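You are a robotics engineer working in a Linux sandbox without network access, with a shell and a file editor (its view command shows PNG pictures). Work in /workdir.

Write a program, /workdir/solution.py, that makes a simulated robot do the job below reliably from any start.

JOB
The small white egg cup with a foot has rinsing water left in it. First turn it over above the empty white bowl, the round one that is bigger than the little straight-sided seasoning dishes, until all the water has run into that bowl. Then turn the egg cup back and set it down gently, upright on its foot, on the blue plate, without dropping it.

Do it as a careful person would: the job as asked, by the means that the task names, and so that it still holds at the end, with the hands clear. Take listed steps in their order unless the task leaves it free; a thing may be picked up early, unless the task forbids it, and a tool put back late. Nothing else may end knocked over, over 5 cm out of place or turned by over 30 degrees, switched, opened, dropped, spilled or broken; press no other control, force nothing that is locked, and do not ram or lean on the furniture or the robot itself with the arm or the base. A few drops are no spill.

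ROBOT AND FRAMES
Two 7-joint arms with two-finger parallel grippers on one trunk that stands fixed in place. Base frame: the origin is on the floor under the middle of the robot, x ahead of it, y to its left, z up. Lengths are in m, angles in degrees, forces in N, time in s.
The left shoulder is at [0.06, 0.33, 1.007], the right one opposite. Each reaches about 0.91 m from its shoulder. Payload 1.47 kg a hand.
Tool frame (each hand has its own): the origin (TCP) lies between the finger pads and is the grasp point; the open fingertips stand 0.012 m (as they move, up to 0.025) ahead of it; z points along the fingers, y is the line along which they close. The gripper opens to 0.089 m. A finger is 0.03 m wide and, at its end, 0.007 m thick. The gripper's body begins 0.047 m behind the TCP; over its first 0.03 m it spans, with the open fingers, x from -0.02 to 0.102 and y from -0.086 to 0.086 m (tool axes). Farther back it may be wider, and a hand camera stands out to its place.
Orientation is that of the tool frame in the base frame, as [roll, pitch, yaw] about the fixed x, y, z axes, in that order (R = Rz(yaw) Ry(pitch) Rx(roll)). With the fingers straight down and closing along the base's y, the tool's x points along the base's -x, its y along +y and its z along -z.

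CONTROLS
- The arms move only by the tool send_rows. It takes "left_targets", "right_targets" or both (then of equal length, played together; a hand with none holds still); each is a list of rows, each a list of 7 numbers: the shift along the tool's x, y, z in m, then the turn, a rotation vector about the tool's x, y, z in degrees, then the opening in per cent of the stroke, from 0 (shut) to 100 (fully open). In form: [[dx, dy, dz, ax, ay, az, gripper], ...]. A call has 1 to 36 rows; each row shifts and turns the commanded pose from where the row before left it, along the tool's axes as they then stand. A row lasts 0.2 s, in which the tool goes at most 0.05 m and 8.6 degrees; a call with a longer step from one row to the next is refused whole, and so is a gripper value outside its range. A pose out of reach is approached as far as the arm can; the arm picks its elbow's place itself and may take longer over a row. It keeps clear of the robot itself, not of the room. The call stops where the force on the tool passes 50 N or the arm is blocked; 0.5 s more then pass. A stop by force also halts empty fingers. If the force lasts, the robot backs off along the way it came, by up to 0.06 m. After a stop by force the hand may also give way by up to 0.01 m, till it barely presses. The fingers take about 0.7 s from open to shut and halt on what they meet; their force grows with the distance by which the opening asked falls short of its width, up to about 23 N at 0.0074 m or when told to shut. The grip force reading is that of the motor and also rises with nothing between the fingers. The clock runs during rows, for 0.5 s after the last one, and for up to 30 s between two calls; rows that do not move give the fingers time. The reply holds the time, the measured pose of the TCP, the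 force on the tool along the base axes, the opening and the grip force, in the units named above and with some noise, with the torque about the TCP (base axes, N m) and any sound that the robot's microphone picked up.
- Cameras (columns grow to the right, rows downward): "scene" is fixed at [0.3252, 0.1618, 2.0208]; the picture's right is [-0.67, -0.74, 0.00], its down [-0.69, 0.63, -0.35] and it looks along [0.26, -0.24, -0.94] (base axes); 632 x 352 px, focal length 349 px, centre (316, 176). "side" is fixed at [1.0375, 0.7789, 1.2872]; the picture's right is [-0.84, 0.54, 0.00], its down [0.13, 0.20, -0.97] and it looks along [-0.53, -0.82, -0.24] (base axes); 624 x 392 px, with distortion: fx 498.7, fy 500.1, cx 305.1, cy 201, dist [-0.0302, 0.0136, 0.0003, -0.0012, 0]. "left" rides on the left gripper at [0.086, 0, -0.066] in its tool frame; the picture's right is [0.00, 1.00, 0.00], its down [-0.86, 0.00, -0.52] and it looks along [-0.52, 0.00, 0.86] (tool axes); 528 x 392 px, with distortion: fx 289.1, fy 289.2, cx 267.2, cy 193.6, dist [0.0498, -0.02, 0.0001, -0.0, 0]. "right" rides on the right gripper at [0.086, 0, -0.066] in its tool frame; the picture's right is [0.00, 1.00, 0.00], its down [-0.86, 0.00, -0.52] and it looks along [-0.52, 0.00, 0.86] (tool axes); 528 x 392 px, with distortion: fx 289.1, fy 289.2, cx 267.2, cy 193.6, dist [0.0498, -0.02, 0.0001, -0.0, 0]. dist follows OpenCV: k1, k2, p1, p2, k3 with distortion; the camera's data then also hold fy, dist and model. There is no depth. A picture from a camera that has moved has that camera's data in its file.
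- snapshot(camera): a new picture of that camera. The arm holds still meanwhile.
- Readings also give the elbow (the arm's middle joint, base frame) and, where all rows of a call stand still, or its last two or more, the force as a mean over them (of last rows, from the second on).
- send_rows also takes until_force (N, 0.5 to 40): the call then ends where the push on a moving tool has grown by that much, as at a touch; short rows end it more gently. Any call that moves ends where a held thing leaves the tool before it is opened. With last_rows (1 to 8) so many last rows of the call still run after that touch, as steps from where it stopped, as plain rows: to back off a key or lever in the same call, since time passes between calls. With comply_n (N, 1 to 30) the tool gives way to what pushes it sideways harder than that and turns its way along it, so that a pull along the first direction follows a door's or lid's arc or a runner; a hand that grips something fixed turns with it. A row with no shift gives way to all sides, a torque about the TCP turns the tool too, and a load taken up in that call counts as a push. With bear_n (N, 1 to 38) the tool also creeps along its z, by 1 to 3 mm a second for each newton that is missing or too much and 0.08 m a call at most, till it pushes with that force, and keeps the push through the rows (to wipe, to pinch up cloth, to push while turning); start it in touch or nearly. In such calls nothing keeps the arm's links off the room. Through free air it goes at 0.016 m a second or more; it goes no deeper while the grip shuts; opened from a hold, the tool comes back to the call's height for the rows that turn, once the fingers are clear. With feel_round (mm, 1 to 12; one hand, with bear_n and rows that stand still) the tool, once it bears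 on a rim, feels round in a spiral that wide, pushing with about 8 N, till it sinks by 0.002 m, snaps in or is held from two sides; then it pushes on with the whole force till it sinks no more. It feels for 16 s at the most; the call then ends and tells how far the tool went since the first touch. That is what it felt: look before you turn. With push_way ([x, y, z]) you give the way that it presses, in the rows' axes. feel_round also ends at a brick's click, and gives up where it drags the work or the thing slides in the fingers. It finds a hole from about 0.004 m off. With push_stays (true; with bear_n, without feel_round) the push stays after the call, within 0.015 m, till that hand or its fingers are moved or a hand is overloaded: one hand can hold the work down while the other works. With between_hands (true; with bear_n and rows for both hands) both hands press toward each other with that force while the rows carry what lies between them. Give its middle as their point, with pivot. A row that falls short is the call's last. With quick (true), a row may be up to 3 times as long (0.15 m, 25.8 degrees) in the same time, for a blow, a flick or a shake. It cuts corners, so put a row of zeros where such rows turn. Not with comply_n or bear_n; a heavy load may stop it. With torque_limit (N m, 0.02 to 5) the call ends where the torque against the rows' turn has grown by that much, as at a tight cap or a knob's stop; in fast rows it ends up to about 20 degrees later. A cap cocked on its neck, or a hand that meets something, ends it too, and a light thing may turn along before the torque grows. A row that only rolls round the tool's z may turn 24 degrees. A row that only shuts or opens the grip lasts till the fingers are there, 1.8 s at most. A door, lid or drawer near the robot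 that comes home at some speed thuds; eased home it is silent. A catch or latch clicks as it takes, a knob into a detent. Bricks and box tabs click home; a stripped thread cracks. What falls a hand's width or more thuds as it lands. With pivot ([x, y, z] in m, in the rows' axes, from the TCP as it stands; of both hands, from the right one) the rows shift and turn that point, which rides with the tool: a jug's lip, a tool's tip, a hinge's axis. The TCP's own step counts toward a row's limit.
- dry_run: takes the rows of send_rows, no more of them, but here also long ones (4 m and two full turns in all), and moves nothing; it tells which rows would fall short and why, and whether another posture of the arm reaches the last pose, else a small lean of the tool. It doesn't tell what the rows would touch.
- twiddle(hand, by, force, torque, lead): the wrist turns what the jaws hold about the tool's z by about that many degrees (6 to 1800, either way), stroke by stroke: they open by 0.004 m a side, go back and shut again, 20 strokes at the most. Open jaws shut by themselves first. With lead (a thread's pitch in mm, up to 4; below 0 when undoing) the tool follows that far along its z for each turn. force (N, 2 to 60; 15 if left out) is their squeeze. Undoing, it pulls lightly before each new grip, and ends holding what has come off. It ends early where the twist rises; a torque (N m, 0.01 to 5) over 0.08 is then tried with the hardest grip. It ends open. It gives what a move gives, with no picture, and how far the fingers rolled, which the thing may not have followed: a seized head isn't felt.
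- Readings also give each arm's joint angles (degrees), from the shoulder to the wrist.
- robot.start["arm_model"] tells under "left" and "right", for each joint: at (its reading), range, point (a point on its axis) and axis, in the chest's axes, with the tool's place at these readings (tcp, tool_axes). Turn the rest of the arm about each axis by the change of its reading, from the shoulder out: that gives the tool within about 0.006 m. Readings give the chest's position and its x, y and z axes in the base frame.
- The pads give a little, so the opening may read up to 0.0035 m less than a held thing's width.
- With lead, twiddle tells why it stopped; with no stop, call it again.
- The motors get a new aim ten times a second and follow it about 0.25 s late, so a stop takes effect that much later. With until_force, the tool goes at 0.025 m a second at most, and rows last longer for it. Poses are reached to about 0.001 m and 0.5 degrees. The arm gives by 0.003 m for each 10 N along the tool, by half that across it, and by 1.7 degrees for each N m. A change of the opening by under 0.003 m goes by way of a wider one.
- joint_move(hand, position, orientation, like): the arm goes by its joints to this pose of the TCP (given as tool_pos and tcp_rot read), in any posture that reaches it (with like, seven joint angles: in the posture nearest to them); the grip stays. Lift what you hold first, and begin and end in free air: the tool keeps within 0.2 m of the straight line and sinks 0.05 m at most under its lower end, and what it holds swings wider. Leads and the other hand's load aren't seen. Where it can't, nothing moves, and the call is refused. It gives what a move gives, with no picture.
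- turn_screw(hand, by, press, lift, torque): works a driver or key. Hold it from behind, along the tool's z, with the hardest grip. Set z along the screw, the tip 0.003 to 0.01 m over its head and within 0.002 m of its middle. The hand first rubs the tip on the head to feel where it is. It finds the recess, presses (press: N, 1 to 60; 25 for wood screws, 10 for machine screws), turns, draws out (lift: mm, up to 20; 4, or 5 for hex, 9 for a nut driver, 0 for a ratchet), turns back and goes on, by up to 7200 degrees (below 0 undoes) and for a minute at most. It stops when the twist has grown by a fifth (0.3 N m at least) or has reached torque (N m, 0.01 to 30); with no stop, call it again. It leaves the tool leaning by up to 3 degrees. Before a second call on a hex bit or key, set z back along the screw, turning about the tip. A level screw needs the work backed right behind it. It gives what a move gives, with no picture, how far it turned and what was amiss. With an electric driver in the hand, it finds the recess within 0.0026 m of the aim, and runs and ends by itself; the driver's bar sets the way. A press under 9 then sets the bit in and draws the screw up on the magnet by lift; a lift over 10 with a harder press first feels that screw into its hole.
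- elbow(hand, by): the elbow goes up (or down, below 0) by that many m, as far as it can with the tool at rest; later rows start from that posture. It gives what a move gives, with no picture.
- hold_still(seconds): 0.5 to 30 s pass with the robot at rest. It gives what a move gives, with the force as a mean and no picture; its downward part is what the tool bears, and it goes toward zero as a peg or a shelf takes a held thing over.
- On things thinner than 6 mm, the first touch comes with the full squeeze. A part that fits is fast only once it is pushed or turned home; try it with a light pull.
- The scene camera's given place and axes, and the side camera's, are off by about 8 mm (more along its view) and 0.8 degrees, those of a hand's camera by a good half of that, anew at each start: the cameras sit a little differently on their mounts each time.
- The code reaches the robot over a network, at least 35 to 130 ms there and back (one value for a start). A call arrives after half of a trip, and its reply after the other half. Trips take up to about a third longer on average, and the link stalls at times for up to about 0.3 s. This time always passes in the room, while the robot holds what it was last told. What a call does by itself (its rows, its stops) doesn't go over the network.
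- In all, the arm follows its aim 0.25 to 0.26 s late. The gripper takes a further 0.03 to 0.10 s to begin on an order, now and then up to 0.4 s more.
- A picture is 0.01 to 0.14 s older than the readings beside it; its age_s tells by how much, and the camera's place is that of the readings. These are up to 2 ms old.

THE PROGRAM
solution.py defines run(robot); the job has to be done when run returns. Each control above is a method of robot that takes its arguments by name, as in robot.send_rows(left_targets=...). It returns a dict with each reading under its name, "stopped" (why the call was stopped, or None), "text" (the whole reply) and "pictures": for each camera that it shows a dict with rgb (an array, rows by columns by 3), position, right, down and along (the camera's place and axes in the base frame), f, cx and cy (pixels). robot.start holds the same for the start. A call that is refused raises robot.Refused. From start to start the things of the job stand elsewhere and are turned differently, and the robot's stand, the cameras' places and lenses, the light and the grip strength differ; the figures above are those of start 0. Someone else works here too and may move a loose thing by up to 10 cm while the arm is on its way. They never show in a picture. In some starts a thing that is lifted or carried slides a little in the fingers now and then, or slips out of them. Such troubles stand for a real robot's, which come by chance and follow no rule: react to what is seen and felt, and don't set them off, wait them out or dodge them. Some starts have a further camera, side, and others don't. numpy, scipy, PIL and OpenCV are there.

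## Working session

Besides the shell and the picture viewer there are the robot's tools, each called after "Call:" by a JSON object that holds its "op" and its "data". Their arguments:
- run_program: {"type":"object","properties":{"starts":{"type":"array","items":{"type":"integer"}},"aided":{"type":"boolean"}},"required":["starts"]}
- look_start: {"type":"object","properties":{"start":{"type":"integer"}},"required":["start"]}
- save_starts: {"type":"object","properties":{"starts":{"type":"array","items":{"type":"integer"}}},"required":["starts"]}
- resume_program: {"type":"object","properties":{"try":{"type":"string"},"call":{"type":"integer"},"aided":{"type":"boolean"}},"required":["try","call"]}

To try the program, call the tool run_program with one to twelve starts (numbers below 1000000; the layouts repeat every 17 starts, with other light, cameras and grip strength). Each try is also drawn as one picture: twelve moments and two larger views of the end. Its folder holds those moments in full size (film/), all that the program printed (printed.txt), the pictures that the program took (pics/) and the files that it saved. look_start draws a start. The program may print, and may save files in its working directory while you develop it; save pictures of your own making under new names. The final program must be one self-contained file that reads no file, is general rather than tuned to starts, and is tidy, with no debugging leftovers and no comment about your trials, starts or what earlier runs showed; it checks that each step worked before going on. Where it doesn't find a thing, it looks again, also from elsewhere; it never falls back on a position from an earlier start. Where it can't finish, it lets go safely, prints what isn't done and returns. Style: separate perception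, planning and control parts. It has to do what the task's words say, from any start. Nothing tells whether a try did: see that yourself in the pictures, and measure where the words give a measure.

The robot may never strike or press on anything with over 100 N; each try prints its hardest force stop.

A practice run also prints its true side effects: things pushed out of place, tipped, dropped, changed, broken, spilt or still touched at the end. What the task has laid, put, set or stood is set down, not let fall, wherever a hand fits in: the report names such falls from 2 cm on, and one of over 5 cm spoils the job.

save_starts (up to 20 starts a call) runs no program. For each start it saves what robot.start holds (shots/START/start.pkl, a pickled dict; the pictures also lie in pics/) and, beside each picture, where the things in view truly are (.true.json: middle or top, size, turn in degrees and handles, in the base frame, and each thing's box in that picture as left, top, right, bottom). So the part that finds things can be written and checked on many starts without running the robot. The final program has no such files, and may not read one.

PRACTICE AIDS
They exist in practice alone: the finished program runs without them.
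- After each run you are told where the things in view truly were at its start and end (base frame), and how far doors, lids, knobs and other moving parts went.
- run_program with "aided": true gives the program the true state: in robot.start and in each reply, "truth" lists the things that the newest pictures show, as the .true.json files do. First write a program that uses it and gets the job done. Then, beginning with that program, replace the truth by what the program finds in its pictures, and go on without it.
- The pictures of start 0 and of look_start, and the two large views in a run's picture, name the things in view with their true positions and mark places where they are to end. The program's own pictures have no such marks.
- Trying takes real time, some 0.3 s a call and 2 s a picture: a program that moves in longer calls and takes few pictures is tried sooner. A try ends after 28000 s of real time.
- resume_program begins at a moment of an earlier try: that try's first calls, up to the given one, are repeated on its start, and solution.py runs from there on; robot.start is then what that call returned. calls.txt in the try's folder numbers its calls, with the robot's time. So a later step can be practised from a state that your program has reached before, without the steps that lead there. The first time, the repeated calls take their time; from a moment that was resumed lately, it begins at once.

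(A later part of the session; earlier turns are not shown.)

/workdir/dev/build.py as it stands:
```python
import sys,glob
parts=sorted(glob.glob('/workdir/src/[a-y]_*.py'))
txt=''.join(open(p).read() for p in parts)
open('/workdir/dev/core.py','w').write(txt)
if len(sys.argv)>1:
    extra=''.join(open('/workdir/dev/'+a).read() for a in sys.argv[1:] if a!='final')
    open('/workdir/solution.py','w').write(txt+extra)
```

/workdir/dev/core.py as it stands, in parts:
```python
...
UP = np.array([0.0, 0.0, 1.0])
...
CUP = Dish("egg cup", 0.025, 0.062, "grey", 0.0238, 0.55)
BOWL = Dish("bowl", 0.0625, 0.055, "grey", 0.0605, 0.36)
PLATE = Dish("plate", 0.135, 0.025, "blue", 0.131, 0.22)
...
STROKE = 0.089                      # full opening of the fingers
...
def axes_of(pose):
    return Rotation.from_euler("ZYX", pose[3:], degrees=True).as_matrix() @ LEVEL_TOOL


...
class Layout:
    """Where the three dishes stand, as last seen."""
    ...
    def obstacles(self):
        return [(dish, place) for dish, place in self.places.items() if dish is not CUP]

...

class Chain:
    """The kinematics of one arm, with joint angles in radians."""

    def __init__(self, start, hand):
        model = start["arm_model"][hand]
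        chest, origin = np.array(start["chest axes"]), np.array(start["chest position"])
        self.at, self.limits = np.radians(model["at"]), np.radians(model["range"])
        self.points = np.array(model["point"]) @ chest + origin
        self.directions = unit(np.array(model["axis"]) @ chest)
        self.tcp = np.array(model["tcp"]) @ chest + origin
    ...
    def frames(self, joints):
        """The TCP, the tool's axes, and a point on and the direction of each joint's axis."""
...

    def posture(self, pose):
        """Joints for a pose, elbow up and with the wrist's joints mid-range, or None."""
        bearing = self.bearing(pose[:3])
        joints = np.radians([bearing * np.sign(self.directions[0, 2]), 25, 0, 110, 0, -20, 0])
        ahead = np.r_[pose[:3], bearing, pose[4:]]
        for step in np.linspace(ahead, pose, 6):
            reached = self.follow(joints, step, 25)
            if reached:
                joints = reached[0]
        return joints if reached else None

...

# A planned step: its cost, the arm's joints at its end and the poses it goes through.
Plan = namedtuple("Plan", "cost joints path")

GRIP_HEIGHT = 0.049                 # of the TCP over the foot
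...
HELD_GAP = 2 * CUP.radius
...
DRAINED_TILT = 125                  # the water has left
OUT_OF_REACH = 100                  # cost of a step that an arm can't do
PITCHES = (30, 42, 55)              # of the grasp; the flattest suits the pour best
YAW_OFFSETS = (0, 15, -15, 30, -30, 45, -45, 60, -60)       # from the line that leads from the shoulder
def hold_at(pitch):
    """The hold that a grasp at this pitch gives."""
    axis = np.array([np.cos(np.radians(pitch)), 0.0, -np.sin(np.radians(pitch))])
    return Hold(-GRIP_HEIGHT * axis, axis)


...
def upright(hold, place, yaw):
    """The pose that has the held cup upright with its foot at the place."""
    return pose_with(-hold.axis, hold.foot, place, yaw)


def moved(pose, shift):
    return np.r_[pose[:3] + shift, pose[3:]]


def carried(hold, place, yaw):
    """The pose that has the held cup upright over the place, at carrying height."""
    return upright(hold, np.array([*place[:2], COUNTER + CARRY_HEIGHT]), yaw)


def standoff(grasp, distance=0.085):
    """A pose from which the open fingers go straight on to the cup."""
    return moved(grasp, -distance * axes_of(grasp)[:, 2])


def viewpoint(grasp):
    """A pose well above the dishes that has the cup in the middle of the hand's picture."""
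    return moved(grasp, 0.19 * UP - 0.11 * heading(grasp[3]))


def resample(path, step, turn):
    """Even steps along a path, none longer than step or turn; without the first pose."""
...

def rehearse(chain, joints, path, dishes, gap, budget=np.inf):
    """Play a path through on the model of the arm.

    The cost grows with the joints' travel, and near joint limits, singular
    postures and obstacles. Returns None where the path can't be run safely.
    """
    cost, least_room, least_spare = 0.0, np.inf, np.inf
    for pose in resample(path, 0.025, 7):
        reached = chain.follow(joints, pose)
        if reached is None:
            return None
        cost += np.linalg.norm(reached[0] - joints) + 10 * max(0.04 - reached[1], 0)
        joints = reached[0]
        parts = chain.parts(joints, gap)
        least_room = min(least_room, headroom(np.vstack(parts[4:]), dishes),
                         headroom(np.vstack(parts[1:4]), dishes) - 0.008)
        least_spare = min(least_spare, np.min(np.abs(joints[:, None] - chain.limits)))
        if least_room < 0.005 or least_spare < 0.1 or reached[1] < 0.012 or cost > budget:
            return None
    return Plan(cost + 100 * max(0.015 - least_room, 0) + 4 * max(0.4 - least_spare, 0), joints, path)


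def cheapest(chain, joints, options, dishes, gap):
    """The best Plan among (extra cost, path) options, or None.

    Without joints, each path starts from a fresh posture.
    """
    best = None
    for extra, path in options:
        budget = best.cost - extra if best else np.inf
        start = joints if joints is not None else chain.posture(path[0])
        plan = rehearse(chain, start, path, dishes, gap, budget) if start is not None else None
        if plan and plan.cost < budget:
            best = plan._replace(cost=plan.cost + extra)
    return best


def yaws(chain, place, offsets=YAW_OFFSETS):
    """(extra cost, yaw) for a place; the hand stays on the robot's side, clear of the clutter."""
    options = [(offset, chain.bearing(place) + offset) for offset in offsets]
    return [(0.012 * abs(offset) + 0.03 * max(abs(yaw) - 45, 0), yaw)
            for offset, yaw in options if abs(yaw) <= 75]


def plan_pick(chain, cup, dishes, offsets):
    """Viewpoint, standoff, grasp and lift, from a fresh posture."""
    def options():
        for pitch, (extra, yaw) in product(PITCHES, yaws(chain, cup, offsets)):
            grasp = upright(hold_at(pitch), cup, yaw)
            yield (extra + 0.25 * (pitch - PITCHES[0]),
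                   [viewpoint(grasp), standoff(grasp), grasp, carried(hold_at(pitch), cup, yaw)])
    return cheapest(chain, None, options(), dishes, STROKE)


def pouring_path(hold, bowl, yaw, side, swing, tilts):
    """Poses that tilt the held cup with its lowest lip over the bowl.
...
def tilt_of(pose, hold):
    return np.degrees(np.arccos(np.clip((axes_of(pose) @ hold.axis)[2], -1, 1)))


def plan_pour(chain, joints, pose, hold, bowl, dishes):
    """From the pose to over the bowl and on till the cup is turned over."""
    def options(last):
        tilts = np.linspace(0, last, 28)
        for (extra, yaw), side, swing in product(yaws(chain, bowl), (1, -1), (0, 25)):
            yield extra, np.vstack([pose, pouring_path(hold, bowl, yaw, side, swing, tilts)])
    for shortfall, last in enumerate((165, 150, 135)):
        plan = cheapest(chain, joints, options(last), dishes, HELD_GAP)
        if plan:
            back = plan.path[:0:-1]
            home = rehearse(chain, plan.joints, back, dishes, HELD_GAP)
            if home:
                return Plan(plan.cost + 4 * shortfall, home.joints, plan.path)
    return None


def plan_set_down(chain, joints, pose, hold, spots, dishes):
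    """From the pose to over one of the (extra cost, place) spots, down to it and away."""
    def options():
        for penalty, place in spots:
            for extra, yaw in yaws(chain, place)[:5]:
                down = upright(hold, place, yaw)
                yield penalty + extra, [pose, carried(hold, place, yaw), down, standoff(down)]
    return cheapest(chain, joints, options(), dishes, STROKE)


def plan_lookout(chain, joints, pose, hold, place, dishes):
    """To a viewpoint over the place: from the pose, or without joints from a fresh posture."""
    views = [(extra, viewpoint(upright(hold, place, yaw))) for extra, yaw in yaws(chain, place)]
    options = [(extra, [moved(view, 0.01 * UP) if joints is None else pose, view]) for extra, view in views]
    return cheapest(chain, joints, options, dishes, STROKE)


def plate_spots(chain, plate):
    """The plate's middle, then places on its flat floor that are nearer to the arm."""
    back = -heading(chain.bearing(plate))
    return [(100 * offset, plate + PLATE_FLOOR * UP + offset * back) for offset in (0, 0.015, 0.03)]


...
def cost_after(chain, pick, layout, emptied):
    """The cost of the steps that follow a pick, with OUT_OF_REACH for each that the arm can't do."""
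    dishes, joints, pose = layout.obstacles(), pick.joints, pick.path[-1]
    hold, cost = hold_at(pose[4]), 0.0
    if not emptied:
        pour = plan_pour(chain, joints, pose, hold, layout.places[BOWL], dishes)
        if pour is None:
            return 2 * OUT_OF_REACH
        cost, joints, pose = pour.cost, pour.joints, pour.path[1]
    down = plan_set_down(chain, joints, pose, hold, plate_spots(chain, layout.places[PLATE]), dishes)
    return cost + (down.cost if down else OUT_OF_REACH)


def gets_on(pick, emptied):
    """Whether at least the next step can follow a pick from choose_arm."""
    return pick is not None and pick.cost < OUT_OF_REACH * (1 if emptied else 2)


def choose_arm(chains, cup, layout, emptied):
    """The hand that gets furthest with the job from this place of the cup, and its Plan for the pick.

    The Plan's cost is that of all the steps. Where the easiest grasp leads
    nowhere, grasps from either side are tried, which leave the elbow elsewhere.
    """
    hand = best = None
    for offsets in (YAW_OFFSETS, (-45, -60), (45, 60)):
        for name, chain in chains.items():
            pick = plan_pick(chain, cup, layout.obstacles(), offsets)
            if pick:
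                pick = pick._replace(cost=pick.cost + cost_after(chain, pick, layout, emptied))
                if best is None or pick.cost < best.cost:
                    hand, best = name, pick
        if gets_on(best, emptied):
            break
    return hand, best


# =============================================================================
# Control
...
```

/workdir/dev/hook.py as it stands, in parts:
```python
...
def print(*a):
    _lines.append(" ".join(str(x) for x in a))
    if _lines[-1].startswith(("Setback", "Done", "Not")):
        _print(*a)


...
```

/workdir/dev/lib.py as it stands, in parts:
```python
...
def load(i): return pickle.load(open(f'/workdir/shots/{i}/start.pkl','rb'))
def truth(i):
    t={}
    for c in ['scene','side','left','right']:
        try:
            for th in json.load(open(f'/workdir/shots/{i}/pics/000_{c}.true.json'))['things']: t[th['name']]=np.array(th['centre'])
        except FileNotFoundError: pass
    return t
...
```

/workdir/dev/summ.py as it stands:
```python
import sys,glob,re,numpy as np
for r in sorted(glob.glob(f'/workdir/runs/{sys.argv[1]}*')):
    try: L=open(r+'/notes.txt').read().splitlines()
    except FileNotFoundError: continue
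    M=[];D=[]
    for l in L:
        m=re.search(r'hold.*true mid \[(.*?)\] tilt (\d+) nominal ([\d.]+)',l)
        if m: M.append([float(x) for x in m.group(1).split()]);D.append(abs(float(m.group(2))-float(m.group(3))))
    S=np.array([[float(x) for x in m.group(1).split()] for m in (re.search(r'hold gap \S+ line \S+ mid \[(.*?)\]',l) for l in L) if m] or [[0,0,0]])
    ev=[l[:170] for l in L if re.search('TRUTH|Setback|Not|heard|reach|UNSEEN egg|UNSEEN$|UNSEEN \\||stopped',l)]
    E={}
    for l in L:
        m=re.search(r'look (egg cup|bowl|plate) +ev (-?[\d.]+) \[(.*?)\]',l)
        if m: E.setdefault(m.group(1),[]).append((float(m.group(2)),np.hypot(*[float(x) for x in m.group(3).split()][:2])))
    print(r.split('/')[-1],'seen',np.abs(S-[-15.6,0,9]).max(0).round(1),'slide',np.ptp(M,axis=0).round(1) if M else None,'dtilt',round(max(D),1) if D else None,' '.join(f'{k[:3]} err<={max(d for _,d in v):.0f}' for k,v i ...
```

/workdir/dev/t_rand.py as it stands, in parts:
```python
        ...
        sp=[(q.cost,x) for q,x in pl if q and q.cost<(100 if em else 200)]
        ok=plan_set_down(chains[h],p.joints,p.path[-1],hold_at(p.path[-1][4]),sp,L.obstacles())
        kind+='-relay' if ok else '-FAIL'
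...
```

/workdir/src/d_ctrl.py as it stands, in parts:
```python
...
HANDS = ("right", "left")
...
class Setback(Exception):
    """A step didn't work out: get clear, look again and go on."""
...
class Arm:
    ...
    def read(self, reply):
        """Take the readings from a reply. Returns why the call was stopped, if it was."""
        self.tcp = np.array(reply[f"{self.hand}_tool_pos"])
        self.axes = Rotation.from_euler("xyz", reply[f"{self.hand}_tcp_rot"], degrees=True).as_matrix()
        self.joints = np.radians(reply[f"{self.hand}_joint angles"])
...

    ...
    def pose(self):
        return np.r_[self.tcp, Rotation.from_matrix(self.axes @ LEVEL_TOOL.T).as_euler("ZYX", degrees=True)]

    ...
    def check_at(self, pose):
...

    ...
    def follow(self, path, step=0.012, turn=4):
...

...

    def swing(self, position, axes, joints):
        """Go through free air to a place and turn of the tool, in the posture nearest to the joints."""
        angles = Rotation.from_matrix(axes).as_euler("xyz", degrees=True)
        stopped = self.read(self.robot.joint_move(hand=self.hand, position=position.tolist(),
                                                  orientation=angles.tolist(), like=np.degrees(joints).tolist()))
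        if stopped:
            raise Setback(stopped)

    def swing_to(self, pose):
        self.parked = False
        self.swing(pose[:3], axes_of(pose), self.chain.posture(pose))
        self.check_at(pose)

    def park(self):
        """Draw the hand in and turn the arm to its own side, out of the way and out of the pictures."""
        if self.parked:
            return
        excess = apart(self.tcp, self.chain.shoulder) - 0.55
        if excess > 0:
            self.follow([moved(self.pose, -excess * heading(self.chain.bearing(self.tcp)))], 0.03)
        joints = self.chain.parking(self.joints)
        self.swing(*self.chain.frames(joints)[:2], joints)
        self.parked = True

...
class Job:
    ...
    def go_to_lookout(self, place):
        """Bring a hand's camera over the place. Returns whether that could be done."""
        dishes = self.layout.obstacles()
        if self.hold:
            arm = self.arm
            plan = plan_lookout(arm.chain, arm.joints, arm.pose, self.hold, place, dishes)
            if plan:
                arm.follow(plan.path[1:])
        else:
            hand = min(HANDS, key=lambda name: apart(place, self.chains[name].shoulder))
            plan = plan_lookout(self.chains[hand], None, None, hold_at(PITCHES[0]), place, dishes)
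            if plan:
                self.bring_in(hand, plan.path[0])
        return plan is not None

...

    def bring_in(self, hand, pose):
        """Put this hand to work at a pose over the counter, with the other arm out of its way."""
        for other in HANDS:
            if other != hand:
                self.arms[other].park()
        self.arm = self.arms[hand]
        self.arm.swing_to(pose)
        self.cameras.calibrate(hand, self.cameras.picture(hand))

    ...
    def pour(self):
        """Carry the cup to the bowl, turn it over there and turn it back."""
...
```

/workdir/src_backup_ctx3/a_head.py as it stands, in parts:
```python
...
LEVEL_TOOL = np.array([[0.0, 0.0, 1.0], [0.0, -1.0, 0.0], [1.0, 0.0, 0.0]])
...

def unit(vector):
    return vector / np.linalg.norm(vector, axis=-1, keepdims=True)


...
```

View /workdir/runs/023_start600/film.png

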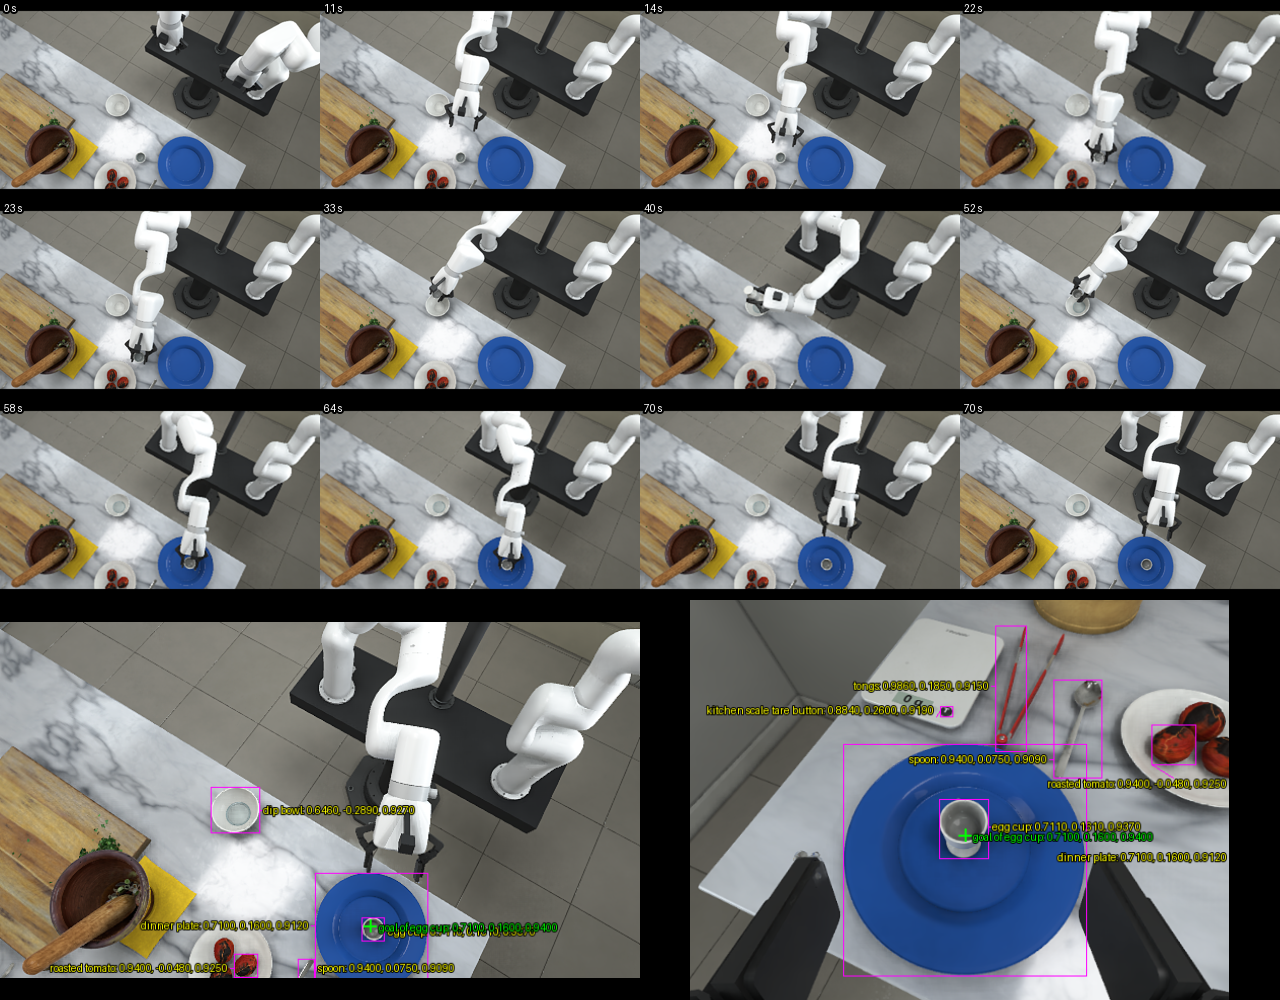

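```bash
cd /workdir && cp solution.py dev/safety_023.py && python3 - <<'E'
import re
p='src/c_plan.py';s=open(p).read()
def rep(a,b):
    global s
    assert s.count(a)==1,(s.count(a),a)
    s=s.replace(a,b)
rep('''class Chain:
''','''# Joint angles for a hand that points ahead; the first counts from the hand's bearing.
ELBOW_IN = (70, 53, -97, 102, 97, 42, -55)
ELBOW_UP = (0, 25, 0, 110, 0, -20, 0)
ELBOW_OUT = (-70, 53, 97, 102, -97, 42, 55)


class Chain:
''')
rep('''    def posture(self, pose):
        """Joints for a pose, elbow up and with the wrist's joints mid-range, or None."""
        bearing = self.bearing(pose[:3])
        joints = np.radians([bearing * np.sign(self.directions[0, 2]), 25, 0, 110, 0, -20, 0])
''','''    def posture(self, pose, elbow):
        """Joints for a pose with the elbow so placed, or None."""
        bearing = self.bearing(pose[:3])
        joints = np.radians([elbow[0] + bearing * np.sign(self.directions[0, 2]), *elbow[1:]])
''')
rep('''# A planned step: its cost, the arm's joints at its end and the poses it goes through.
Plan = namedtuple("Plan", "cost joints path")
''','''# A planned step: its cost, the arm's joints at its start and end, and the poses it goes through.
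Plan = namedtuple("Plan", "cost first last path")
''')
rep('''OUT_OF_REACH = 100                  # cost of a step that an arm can't do
''','''EASY = 11                           # cost of a job so easy that no better plan is sought
OUT_OF_REACH = 100                  # cost of a step that an arm can't do
''')
rep('''def rehearse(chain, joints, path, dishes, gap, budget=np.inf):
    """Play a path through on the model of the arm.
''','''def rehearse(chain, first, path, dishes, gap, budget=np.inf):
    """Play a path through on the model of the arm, from these joints.
''')
rep('''    cost, least_room, least_spare = 0.0, np.inf, np.inf
''','''    joints, cost, least_room, least_spare = first, 0.0, np.inf, np.inf
''')
rep('10 * max(0.04 - reached[1], 0)','20 * max(0.05 - reached[1], 0)')
rep('''4 * max(0.4 - least_spare, 0), joints, path)''','''4 * max(0.4 - least_spare, 0), first, joints, path)''')
rep('''def cheapest(chain, joints, options, dishes, gap):
    """The best Plan among (extra cost, path) options, or None.

    Without joints, each path starts from a fresh posture.
    """
    best = None
    for extra, path in options:
        budget = best.cost - extra if best else np.inf
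        start = joints if joints is not None else chain.posture(path[0])
        plan = rehearse(chain, start, path, dishes, gap, budget) if start is not None else None
''','''def cheapest(chain, options, dishes, gap):
    """The best Plan among (extra cost, first joints, path) options, or None."""
    best = None
    for extra, joints, path in options:
        budget = best.cost - extra if best else np.inf
        plan = rehearse(chain, joints, path, dishes, gap, budget) if joints is not None else None
''')
rep('''def plan_pick(chain, cup, dishes, offsets):''','''def plan_pick(chain, cup, dishes, elbow, offsets):''')
rep('''            yield (extra + 0.25 * (pitch - PITCHES[0]),
                   [viewpoint(grasp), standoff(grasp), grasp, carried(hold_at(pitch), cup, yaw)])
    return cheapest(chain, None, options(), dishes, STROKE)
''','''            path = [viewpoint(grasp), standoff(grasp), grasp, carried(hold_at(pitch), cup, yaw)]
            yield extra + 0.25 * (pitch - PITCHES[0]), chain.posture(path[0], elbow), path
    return cheapest(chain, options(), dishes, STROKE)
''')
rep('''            yield extra, np.vstack([pose,''','''            yield extra, joints, np.vstack([pose,''')
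rep('''        plan = cheapest(chain, joints, options(last), dishes, HELD_GAP)
        if plan:
            back = plan.path[:0:-1]
            home = rehearse(chain, plan.joints, back, dishes, HELD_GAP)
            if home:
                return Plan(plan.cost + 4 * shortfall, home.joints, plan.path)
''','''        plan = cheapest(chain, options(last), dishes, HELD_GAP)
        back = plan and rehearse(chain, plan.last, plan.path[:0:-1], dishes, HELD_GAP)
        if back:
            return plan._replace(cost=plan.cost + 4 * shortfall, last=back.last)
''')
rep('''                yield penalty + extra, [pose, carried(hold, place, yaw), down, standoff(down)]
    return cheapest(chain, joints, options(), dishes, STROKE)
''','''                yield penalty + extra, joints, [pose, carried(hold, place, yaw), down, standoff(down)]
    return cheapest(chain, options(), dishes, STROKE)
''')
rep('''    views = [(extra, viewpoint(upright(hold, place, yaw))) for extra, yaw in yaws(chain, place)]
    options = [(extra, [moved(view, 0.01 * UP) if joints is None else pose, view]) for extra, view in views]
    return cheapest(chain, joints, options, dishes, STROKE)
''','''    def options():
        for extra, yaw in yaws(chain, place):
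            view = viewpoint(upright(hold, place, yaw))
            if joints is None:
                yield extra, chain.posture(view, ELBOW_UP), [view, moved(view, -0.01 * UP)]
            else:
                yield extra, joints, [pose, view]
    return cheapest(chain, options(), dishes, STROKE)
''')
rep('layout.obstacles(), pick.joints, pick.path[-1]','layout.obstacles(), pick.last, pick.path[-1]')
rep('pour.cost, pour.joints, pour.path[1]','pour.cost, pour.last, pour.path[1]')
rep('''    The Plan's cost is that of all the steps. Where the easiest grasp leads
    nowhere, grasps from either side are tried, which leave the elbow elsewhere.
    """
    hand = best = None
    for offsets in (YAW_OFFSETS, (-45, -60), (45, 60)):
        for name, chain in chains.items():
            pick = plan_pick(chain, cup, layout.obstacles(), offsets)
            if pick:
                pick = pick._replace(cost=pick.cost + cost_after(chain, pick, layout, emptied))
                if best is None or pick.cost < best.cost:
                    hand, best = name, pick
        if gets_on(best, emptied):
            break
    return hand, best
''','''    The Plan's cost is that of all the steps. Where the easiest grasp leads
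    nowhere in any posture, grasps from either side are tried as well.
    """
    hand = best = None
    for offsets in (YAW_OFFSETS, (-45, -60), (45, 60)):
        for elbow, (name, chain) in product((ELBOW_IN, ELBOW_UP, ELBOW_OUT), chains.items()):
            pick = plan_pick(chain, cup, layout.obstacles(), elbow, offsets)
            if pick:
                pick = pick._replace(cost=pick.cost + cost_after(chain, pick, layout, emptied))
                if pick.cost < EASY:
                    return name, pick
                if best is None or pick.cost < best.cost:
                    hand, best = name, pick
        if gets_on(best, emptied):
            break
    return hand, best
''')
open(p,'w').write(s)

p='src/d_ctrl.py';s=open(p).read()
rep('''    def swing_to(self, pose):
        self.parked = False
        self.swing(pose[:3], axes_of(pose), self.chain.posture(pose))
        self.check_at(pose)
''','''    def swing_to(self, pose, joints):
        self.parked = False
        self.swing(pose[:3], axes_of(pose), joints)
        self.check_at(pose)
''')
s=s.replace('self.bring_in(hand, plan.path[0])','self.bring_in(hand, plan)')
rep('''    def bring_in(self, hand, pose):
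        """Put this hand to work at a pose over the counter, with the other arm out of its way."""''','''    def bring_in(self, hand, plan):
        """Put this hand to work at the start of a plan, with the other arm out of its way."""''')
rep('self.arm.swing_to(pose)','self.arm.swing_to(plan.path[0], plan.first)')
open(p,'w').write(s)
E
python3 dev/build.py
cat > dev/t_elb.py <<'E'
from core import *
import core,lib,sys,time
np.set_printoptions(precision=2,suppress=True,linewidth=200)
def stats(c,j,path):
    s=[];el=[];rate=[];sp=[]
    for p in resample(path,.025,7):
        k,m=c.follow(j,p);rate.append(np.degrees(np.abs(k-j).max()));j=k;s.append(m);el.append(c.frames(j)[2][3]);sp.append(np.degrees(np.min(np.abs(j[:,None]-c.limits))))
    el=np.array(el);return f'sig {min(s):.3f} rate {max(rate):3.0f} spare {min(sp):3.0f} elb x {el[:,0].min():.2f} y {el[:,1].min():.2f}..{el[:,1].max():.2f} z {el[:,2].min():.2f}'
for i in map(int,sys.argv[1:]):
    s=lib.load(i);T=lib.truth(i);P={d:np.array([*T[n][:2],.9]) for d,n in((CUP,'egg cup'),(BOWL,'dip bowl'),(PLATE,'dinner plate'))}
    L=Layout();L.places=P;chains={h:Chain(s,h) for h in HANDS};t0=time.time()
    h,p=choose_arm(chains,P[CUP],L,False);dt=time.time()-t0;c=chains[h];D=L.obstacles()
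    hold=hold_at(p.path[-1][4]);q=plan_pour(c,p.last,p.path[-1],hold,P[BOWL],D)
    d=plan_set_down(c,q.last,q.path[1],hold,plate_spots(c,P[PLATE]),D)
    print(f'{i:2} {dt:3.0f}s {h[0]} j3 {np.degrees(p.first[2]):4.0f} y{p.path[0][3]:4.0f} p{p.path[0][4]:3.0f} {p.cost:5.1f} pour y{q.path[1][3]:4.0f} side {np.sign(q.path[5][5]):2.0f} {q.cost:4.1f} tilt {tilt_of(q.path[-1],hold):.0f}',stats(c,p.last,q.path),'down',d and (round(d.cost,1),stats(c,q.last,d.path)[:28]))
E
cd dev; (OMP_NUM_THREADS=1 python3 t_elb.py 0 1 2 3 4 5 6 7 8 > o0.txt 2>&1 & OMP_NUM_THREADS=1 python3 t_elb.py 9 10 11 12 13 14 15 16 > o1.txt 2>&1; wait); cat o0.txt o1.txt
```

```text
 0   1s r j3 -114 y  -7 p 30   8.1 pour y -28 side  1  4.3 tilt 165 sig 0.095 rate   8 spare  23 elb x 0.06 y -0.24..-0.04 z 1.08 down (np.float64(2.1), 'sig 0.090 rate   7 spare  41')
 1   1s l j3 -106 y -38 p 30   7.7 pour y -15 side -1  4.9 tilt 165 sig 0.109 rate  12 spare  32 elb x 0.08 y 0.06..0.21 z 1.13 down (np.float64(1.4), 'sig 0.100 rate   7 spare  56')
 2   1s r j3 -111 y  -6 p 30   8.0 pour y -13 side  1  4.4 tilt 165 sig 0.073 rate   8 spare  26 elb x 0.04 y -0.22..-0.04 z 1.07 down (np.float64(2.1), 'sig 0.092 rate   7 spare  41')
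 3   1s r j3 -118 y  -3 p 30   8.2 pour y -16 side  1  4.1 tilt 165 sig 0.108 rate   8 spare  28 elb x -0.02 y -0.20..-0.05 z 1.08 down (np.float64(2.3), 'sig 0.096 rate   7 spare  39')
 4   1s r j3 -108 y -10 p 30   8.3 pour y -11 side  1  4.8 tilt 165 sig 0.107 rate   8 spare  28 elb x -0.02 y -0.21..-0.04 z 1.07 down (np.float64(2.0), 'sig 0.103 rate   6 spare  44')
 5   1s r j3  -96 y  22 p 30   8.7 pour y -21 side  1  5.3 tilt 165 sig 0.064 rate   8 spare  28 elb x 0.07 y -0.25..-0.06 z 1.12 down (np.float64(2.1), 'sig 0.091 rate   6 spare  48')
 6   1s r j3 -124 y -18 p 30  10.0 pour y   5 side  1  4.9 tilt 165 sig 0.130 rate   9 spare  31 elb x 0.03 y -0.22..-0.04 z 1.06 down (np.float64(3.2), 'sig 0.036 rate  11 spare  33')
 7   1s r j3 -124 y -10 p 30   8.1 pour y -32 side  1  4.4 tilt 165 sig 0.084 rate   7 spare  25 elb x -0.02 y -0.23..-0.04 z 1.06 down (np.float64(1.8), 'sig 0.130 rate   5 spare  42')
 8   1s r j3 -118 y  -4 p 30   8.1 pour y -14 side  1  4.1 tilt 165 sig 0.079 rate   8 spare  25 elb x 0.01 y -0.22..-0.04 z 1.08 down (np.float64(2.3), 'sig 0.079 rate   7 spare  37')
 9   1s r j3 -113 y   6 p 30   8.8 pour y -21 side  1  4.4 tilt 165 sig 0.072 rate   8 spare  26 elb x -0.00 y -0.24..-0.05 z 1.08 down (np.float64(2.8), 'sig 0.054 rate  10 spare  39')
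10   1s r j3 -116 y -16 p 30   8.3 pour y -35 side  1  4.9 tilt 165 sig 0.125 rate   8 spare  18 elb x 0.09 y -0.26..-0.04 z 1.08 down (np.float64(1.7), 'sig 0.104 rate   5 spare  46')
11   1s r j3 -112 y  -5 p 30   8.3 pour y -35 side  1  4.5 tilt 165 sig 0.083 rate   8 spare  24 elb x 0.06 y -0.25..-0.04 z 1.07 down (np.float64(2.2), 'sig 0.095 rate   6 spare  42')
12   1s r j3 -115 y  -5 p 30   8.1 pour y -29 side  1  4.7 tilt 165 sig 0.122 rate   8 spare  20 elb x 0.04 y -0.24..-0.04 z 1.08 down (np.float64(1.7), 'sig 0.104 rate   5 spare  47')
13   1s r j3 -108 y  -7 p 30   8.9 pour y -16 side  1  4.5 tilt 165 sig 0.115 rate   8 spare  21 elb x 0.11 y -0.21..-0.04 z 1.07 down (np.float64(2.9), 'sig 0.045 rate  11 spare  38')
14   1s r j3 -106 y  -5 p 30   8.4 pour y -29 side  1  4.8 tilt 165 sig 0.079 rate   8 spare  25 elb x 0.12 y -0.24..-0.05 z 1.05 down (np.float64(2.2), 'sig 0.089 rate   7 spare  40')
15   3s r j3 -100 y  11 p 30 106.1 pour y -11 side  1  4.7 tilt 165 sig 0.121 rate  12 spare  34 elb x 0.19 y -0.29..-0.10 z 1.13 down None
16   1s r j3 -109 y -10 p 30   9.2 pour y -32 side  1  4.6 tilt 165 sig 0.128 rate   8 spare  20 elb x 0.12 y -0.25..-0.05 z 1.07 down (np.float64(3.1), 'sig 0.044 rate  11 spare  38')
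```

```bash
cd /workdir && python3 - <<'E'
p='src/a_head.py';s=open(p).read()
def rep(a,b):
    global s
    assert s.count(a)==1,(s.count(a),a)
    s=s.replace(a,b)
rep('''def unit(vector):''','''def pose_of(tcp, axes):
    return np.r_[tcp, Rotation.from_matrix(axes @ LEVEL_TOOL.T).as_euler("ZYX", degrees=True)]


def unit(vector):''')
open(p,'w').write(s)
p='src/d_ctrl.py';s=open(p).read()
rep('''        return np.r_[self.tcp, Rotation.from_matrix(self.axes @ LEVEL_TOOL.T).as_euler("ZYX", degrees=True)]''','''        return pose_of(self.tcp, self.axes)''')
a=s.index('    def swing(self, position');b=s.index('    def park(self):')
s=s[:a]+'''    def swing(self, pose, *postures):
        """Go through free air to the pose, in the first of the postures to which a way leads, else straight."""
        self.parked = False
        angles = Rotation.from_matrix(axes_of(pose)).as_euler("xyz", degrees=True)
        for joints in postures:
            try:
                stopped = self.read(self.robot.joint_move(hand=self.hand, position=pose[:3].tolist(),
                                                          orientation=angles.tolist(),
                                                          like=np.degrees(joints).tolist()))
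            except self.robot.Refused:
                continue
            if stopped:
                raise Setback(stopped)
            self.check_at(pose)
            return
        self.follow([pose], 0.03, 6)

'''+s[b:]
rep('''        self.swing(*self.chain.frames(joints)[:2], joints)''','''        self.swing(pose_of(*self.chain.frames(joints)[:2]), joints)''')
rep('''        self.arm.swing_to(plan.path[0], plan.first)''','''        self.arm.swing(plan.path[0], plan.first, self.arm.joints)''')
open(p,'w').write(s)
E
sed -i 's/p\.joints/p.last/' dev/t_rand.py
python3 dev/build.py hook.py
cd dev; (OMP_NUM_THREADS=1 python3 t_rand.py 1 60 > o0.txt 2>&1 & OMP_NUM_THREADS=1 python3 t_rand.py 2 60 > o1.txt 2>&1; wait); cat o0.txt o1.txt
```

```text
{'direct': 55, 'noplate-relay': 5}
2 direct right [ 0.7  -0.11] [ 0.64 -0.2 ] [0.73 0.18] [34.23 55.  ] 22 6s
{'direct': 57, 'noplate-relay': 3}
```

Call:
{"op": "run_program", "data": {"starts": [9,11,15,1,6,7], "aided": true}}

```text
start 9: the program ran to its end; ended at 74 s after 52 calls; force stops 0; side effects: none; picture: runs/024_start9/film.png
truly, at the start (base frame, m): egg cup middle [0.588, 0.049, 0.931], turned 10.0 degrees; dip bowl middle [0.655, -0.293, 0.927], turned 169.0 degrees; dinner plate middle [0.71, 0.26, 0.912], turned -90.0 degrees
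truly, at the end (base frame, m): egg cup middle [0.71, 0.261, 0.937], turned 47.0 degrees; dip bowl middle [0.655, -0.293, 0.927], turned 169.0 degrees; dinner plate middle [0.71, 0.26, 0.912], turned -90.0 degrees; kitchen scale tare button middle [0.884, 0.36, 0.919], slid to -0.0 (shut 0.0, open 0.002); roasted tomato middle [0.94, 0.052, 0.925], turned -20.0 degrees; spoon middle [0.94, 0.175, 0.909], turned -2.0 degrees; tongs middle [0.986, 0.285, 0.915], turned 2.0 degrees; roasted tomato middle [0.942, -0.012, 0.925], turned 35.0 degrees; side plate middle [0.96, 0.02, 0.91], turned -90.0 degrees
truly, parts that move: kitchen scale tare button slides from 0 (shut) to 2 (open) mm: -0 at the start, -0 to -0 on the way, -0 at the end; top drawer slides from 0 (shut) to 475 (open) mm: 0 at the start, 0 to 0 on the way, 0 at the end; second drawer slides from 0 (shut) to 475 (open) mm: 0 at the start, 0 to 0 on the way, 0 at the end
Done: the egg cup is emptied into the bowl and stands on the plate.

start 11: the program ran to its end; ended at 74 s after 52 calls; force stops 0; side effects: none; picture: runs/024_start11/film.png
truly, at the start (base frame, m): egg cup middle [0.659, -0.055, 0.931], turned -144.0 degrees; dip bowl middle [0.67, -0.436, 0.927], turned 30.0 degrees; dinner plate middle [0.664, 0.228, 0.912], turned 101.0 degrees
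truly, at the end (base frame, m): egg cup middle [0.665, 0.228, 0.937], turned -125.0 degrees; dip bowl middle [0.67, -0.436, 0.927], turned 31.0 degrees; dinner plate middle [0.664, 0.228, 0.912], turned 101.0 degrees; kitchen scale tare button middle [0.884, 0.26, 0.919], slid to -0.0 (shut 0.0, open 0.002)
truly, parts that move: kitchen scale tare button slides from 0 (shut) to 2 (open) mm: -0 at the start, -0 to -0 on the way, -0 at the end; top drawer slides from 0 (shut) to 475 (open) mm: 0 at the start, 0 to 0 on the way, 0 at the end; second drawer slides from 0 (shut) to 475 (open) mm: 0 at the start, 0 to 0 on the way, 0 at the end
Done: the egg cup is emptied into the bowl and stands on the plate.

start 15: the program ran to its end; ended at 109 s after 86 calls; force stops 0; side effects: none; picture: runs/024_start15/film.png
truly, at the start (base frame, m): egg cup middle [0.819, -0.182, 0.931], turned 162.0 degrees; dip bowl middle [0.759, -0.347, 0.927], turned -143.0 degrees; dinner plate middle [0.744, 0.337, 0.912], turned -178.0 degrees
truly, at the end (base frame, m): egg cup middle [0.744, 0.34, 0.937], turned -158.0 degrees; dip bowl middle [0.759, -0.347, 0.927], turned -143.0 degrees; dinner plate middle [0.744, 0.337, 0.912], turned -178.0 degrees; kitchen scale tare button middle [0.934, 0.31, 0.919], slid to -0.0 (shut 0.0, open 0.002)
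truly, parts that move: top drawer slides from 0 (shut) to 475 (open) mm: 0 at the start, 0 to 0 on the way, 0 at the end; second drawer slides from 0 (shut) to 475 (open) mm: 0 at the start, 0 to 0 on the way, 0 at the end; kitchen scale tare button slides from 0 (shut) to 2 (open) mm: -0 at the start, -0 to -0 on the way, -0 at the end
Done: the egg cup is emptied into the bowl and stands on the plate.

start 1: the program ran to its end; ended at 64 s after 52 calls; force stops 0; side effects: none; picture: runs/024_start1/film.png
truly, at the start (base frame, m): egg cup middle [0.635, -0.12, 0.931], turned 154.0 degrees; dip bowl middle [0.715, 0.025, 0.927], turned -171.0 degrees; dinner plate middle [0.72, 0.305, 0.912], turned 1.0 degrees
truly, at the end (base frame, m): egg cup middle [0.718, 0.303, 0.937], turned -153.0 degrees; dip bowl middle [0.715, 0.025, 0.927], turned -171.0 degrees; dinner plate middle [0.72, 0.305, 0.912], turned 1.0 degrees; kitchen scale tare button middle [0.934, 0.36, 0.919], slid to -0.0 (shut 0.0, open 0.002)
truly, parts that move: top drawer slides from 0 (shut) to 475 (open) mm: 0 at the start, 0 to 0 on the way, 0 at the end; kitchen scale tare button slides from 0 (shut) to 2 (open) mm: -0 at the start, -0 to -0 on the way, -0 at the end
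Done: the egg cup is emptied into the bowl and stands on the plate.

start 6: the program ran to its end; ended at 67 s after 52 calls; force stops 0; side effects: none; picture: runs/024_start6/film.png
truly, at the start (base frame, m): egg cup middle [0.584, -0.214, 0.931], turned -103.0 degrees; dip bowl middle [0.729, -0.157, 0.927], turned 155.0 degrees; dinner plate middle [0.682, 0.304, 0.912], turned 82.0 degrees
truly, at the end (base frame, m): egg cup middle [0.684, 0.304, 0.937], turned -41.0 degrees; dip bowl middle [0.729, -0.157, 0.927], turned 156.0 degrees; dinner plate middle [0.682, 0.304, 0.912], turned 82.0 degrees; kitchen scale tare button middle [0.884, 0.31, 0.919], slid to -0.0 (shut 0.0, open 0.002); tongs middle [0.986, 0.235, 0.915], turned 2.0 degrees; spoon middle [0.94, 0.125, 0.909], turned -2.0 degrees
truly, parts that move: top drawer slides from 0 (shut) to 475 (open) mm: 0 at the start, 0 to 0 on the way, 0 at the end; second drawer slides from 0 (shut) to 475 (open) mm: 0 at the start, 0 to 0 on the way, 0 at the end; kitchen scale tare button slides from 0 (shut) to 2 (open) mm: -0 at the start, -0 to -0 on the way, -0 at the end
Done: the egg cup is emptied into the bowl and stands on the plate.

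start 7: the program ran to its end; ended at 68 s after 52 calls; force stops 0; side effects: none; picture: runs/024_start7/film.png
truly, at the start (base frame, m): egg cup middle [0.563, -0.144, 0.931], turned 98.0 degrees; dip bowl middle [0.646, -0.403, 0.927], turned 162.0 degrees; dinner plate middle [0.601, 0.16, 0.912], turned -92.0 degrees
truly, at the end (base frame, m): egg cup middle [0.601, 0.16, 0.937], turned 119.0 degrees; dip bowl middle [0.646, -0.403, 0.927], turned 162.0 degrees; dinner plate middle [0.601, 0.16, 0.912], turned -92.0 degrees; kitchen scale tare button middle [0.834, 0.31, 0.919], slid to -0.0 (shut 0.0, open 0.002)
truly, parts that move: top drawer slides from 0 (shut) to 475 (open) mm: 0 at the start, 0 to 0 on the way, 0 at the end; second drawer slides from 0 (shut) to 475 (open) mm: 0 at the start, 0 to 0 on the way, 0 at the end; kitchen scale tare button slides from 0 (shut) to 2 (open) mm: -0 at the start, -0 to -0 on the way, -0 at the end; left cupboard door turns from 0 (shut) to 108 (open) degrees: 0 at the start, 0 to 0 on the way, 0 at the end
Done: the egg cup is emptied into the bowl and stands on the plate.
```

```bash
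cd /workdir && ls runs | tail -8 && python3 dev/summ.py 024
```

```text
023_start601
023_start602
024_start1
024_start11
024_start15
024_start6
024_start7
024_start9
024_start1 seen [1.5 1.2 1.7] slide [1.  1.2 0.5] dtilt 0.6 pla err<=3 bow err<=6 egg err<=4
024_start11 seen [0.8 0.6 1.5] slide [0.9 0.6 0.9] dtilt 0.8 pla err<=10 bow err<=10 egg err<=3
024_start15 seen [3.2 0.4 2.4] slide [2.6 1.1 1.2] dtilt 0.9 pla err<=7 bow err<=10 egg err<=8
024_start6 seen [0.4 0.5 2.4] slide [0.7 0.7 1. ] dtilt 0.9 pla err<=5 bow err<=6 egg err<=8
024_start7 seen [0.9 0.3 1.4] slide [0.6 1.  0.3] dtilt 1.0 pla err<=4 bow err<=9 egg err<=4
024_start9 seen [1.3 1.3 2.2] slide [0.8 0.6 1. ] dtilt 0.8 pla err<=5 bow err<=3 egg err<=4
```

View /workdir/runs/024_start15/film.png

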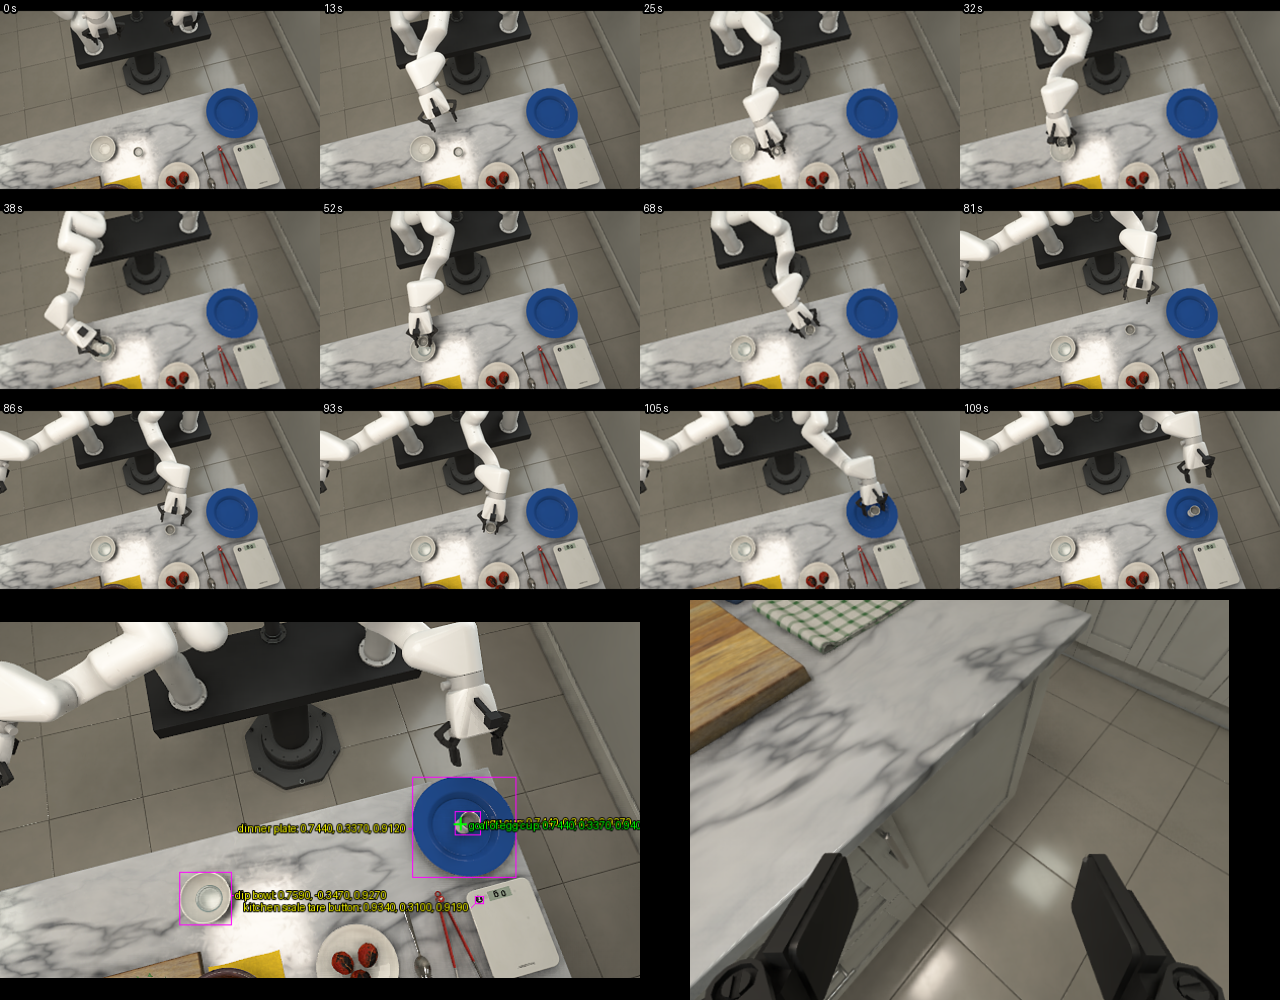

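```bash
cd /workdir/dev && cat > t_elb2.py <<'E'
from core import *
import pickle,sys,glob
np.set_printoptions(precision=2,suppress=True,linewidth=200)
for r in sorted(glob.glob(f'/workdir/runs/{sys.argv[1]}*')):
    start,log=pickle.load(open(r+'/log.pkl','rb'));print(r.split('/')[-1]);last=None
    for e in log:
        a=e['arms'][e['hand']];c=Chain(start,e['hand'])
        if last is not None and np.allclose(last,a['joints'],atol=.01): continue
        last=a['joints'];P=c.frames(a['joints'])[2]
        print('  ',e['n'],e['hand'][0],np.degrees(a['joints']).round(0),'elbow',P[3],'wrist',P[5])
E
python3 t_elb2.py 024_start9; python3 t_elb2.py 024_start6; cat ../runs/024_start9/calls.txt | cut -c1-150 | head -60
```

```text
024_start9
   3 r [ 98.  16. -40.  91. 128. -49. -98.] elbow [ 0.08 -0.21  1.28] wrist [0.26 0.09 1.27]
   8 r [103.  33. -50. 107. 119. -28. -71.] elbow [ 0.06 -0.14  1.24] wrist [0.28 0.09 1.09]
   12 r [ 97.  37. -48. 103. 119. -25. -70.] elbow [ 0.07 -0.12  1.22] wrist [0.31 0.09 1.07]
   16 r [ 88.  43. -44.  97. 118. -22. -69.] elbow [ 0.1  -0.1   1.19] wrist [0.35 0.1  1.05]
   18 r [ 87.  43. -43.  96. 118. -22. -70.] elbow [ 0.11 -0.11  1.2 ] wrist [0.35 0.1  1.05]
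   20 r [ 77.  33. -32.  88. 125. -31. -90.] elbow [ 0.13 -0.14  1.23] wrist [0.37 0.1  1.15]
   25 r [  94.   11. -101.  127.   99.   36. -110.] elbow [ 0.11 -0.28  1.3 ] wrist [ 0.43 -0.35  1.16]
   27 r [ 86.  19. -95. 121.  73.  41. -93.] elbow [ 0.12 -0.25  1.29] wrist [ 0.44 -0.33  1.19]
   36 r [  94.   10. -101.  127.   97.   36. -109.] elbow [ 0.11 -0.29  1.3 ] wrist [ 0.43 -0.35  1.17]
   41 r [ 65.  71. -60.  44.  84.  29. -32.] elbow [ 0.22 -0.09  1.08] wrist [0.5  0.13 1.09]
   50 r [ 90.  44. -70.  80.  78.  30. -44.] elbow [ 0.11 -0.11  1.2 ] wrist [0.41 0.06 1.22]
024_start6
   3 r [ 34. -33.   3. 140. -63.  50.  86.] elbow [-0.04 -0.39  1.28] wrist [ 0.24 -0.19  1.26]
   8 r [ 25. -17.   2. 147. -91.  36. 117.] elbow [ 0.03 -0.34  1.3 ] wrist [ 0.31 -0.2   1.14]
   12 r [ 23. -10.   1. 142. -97.  35. 122.] elbow [ 0.06 -0.33  1.3 ] wrist [ 0.34 -0.21  1.13]
   16 r [  21.   -1.   -2.  136. -105.   32.  128.] elbow [ 0.1  -0.31  1.3 ] wrist [ 0.39 -0.22  1.11]
   20 r [ 21.  -9.  -2. 135. -90.  30. 110.] elbow [ 0.07 -0.33  1.3 ] wrist [ 0.37 -0.23  1.17]
   25 r [ 17.  14.  -4. 109. -96.  16. 106.] elbow [ 0.17 -0.3   1.28] wrist [ 0.5  -0.22  1.16]
   27 r [ 10.  14.   6. 106. -47.  25.  48.] elbow [ 0.18 -0.3   1.28] wrist [ 0.5  -0.21  1.17]
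   36 r [ 24.  14. -11. 109. -92.  15. 104.] elbow [ 0.17 -0.29  1.28] wrist [ 0.5  -0.22  1.16]
   41 r [ 32.  66.  33.  40. -51.  21.  23.] elbow [ 0.29 -0.15  1.08] wrist [0.53 0.1  1.08]
   50 r [ 17.  33.  36.  79. -45.  17.  29.] elbow [ 0.24 -0.24  1.23] wrist [0.46 0.02 1.21]
1 6.6 s joint_move
2 10.4 s joint_move
3 10.5 s snapshot
4 10.6 s snapshot
5 10.8 s snapshot
6 10.9 s snapshot
7 13.3 s send_rows
8 13.5 s snapshot
9 13.6 s snapshot
10 13.8 s snapshot
11 15.4 s send_rows
12 15.5 s snapshot
13 15.7 s snapshot
14 15.8 s snapshot
15 17.8 s send_rows
16 17.9 s snapshot
17 19.8 s send_rows
18 19.9 s snapshot
19 22.4 s send_rows
20 22.5 s snapshot
21 22.8 s snapshot
22 22.9 s snapshot
23 23.1 s snapshot
24 30.9 s send_rows
25 31.0 s snapshot
26 33.2 s send_rows
27 33.4 s snapshot
28 33.7 s snapshot
29 33.8 s snapshot
30 34.0 s snapshot
31 38.4 s send_rows
32 40.9 s send_rows
33 43.5 s hold_still
34 52.0 s send_rows
35 53.5 s send_rows
36 53.6 s snapshot
37 53.8 s snapshot
38 54.0 s snapshot
39 54.1 s snapshot
40 62.6 s send_rows
41 62.7 s snapshot
42 63.0 s snapshot
43 63.1 s snapshot
44 63.2 s snapshot
45 64.9 s send_rows
46 67.8 s send_rows
47 69.1 s send_rows
48 71.3 s send_rows
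49 73.3 s send_rows
50 73.5 s snapshot
51 73.6 s snapshot
52 73.7 s snapshot
```

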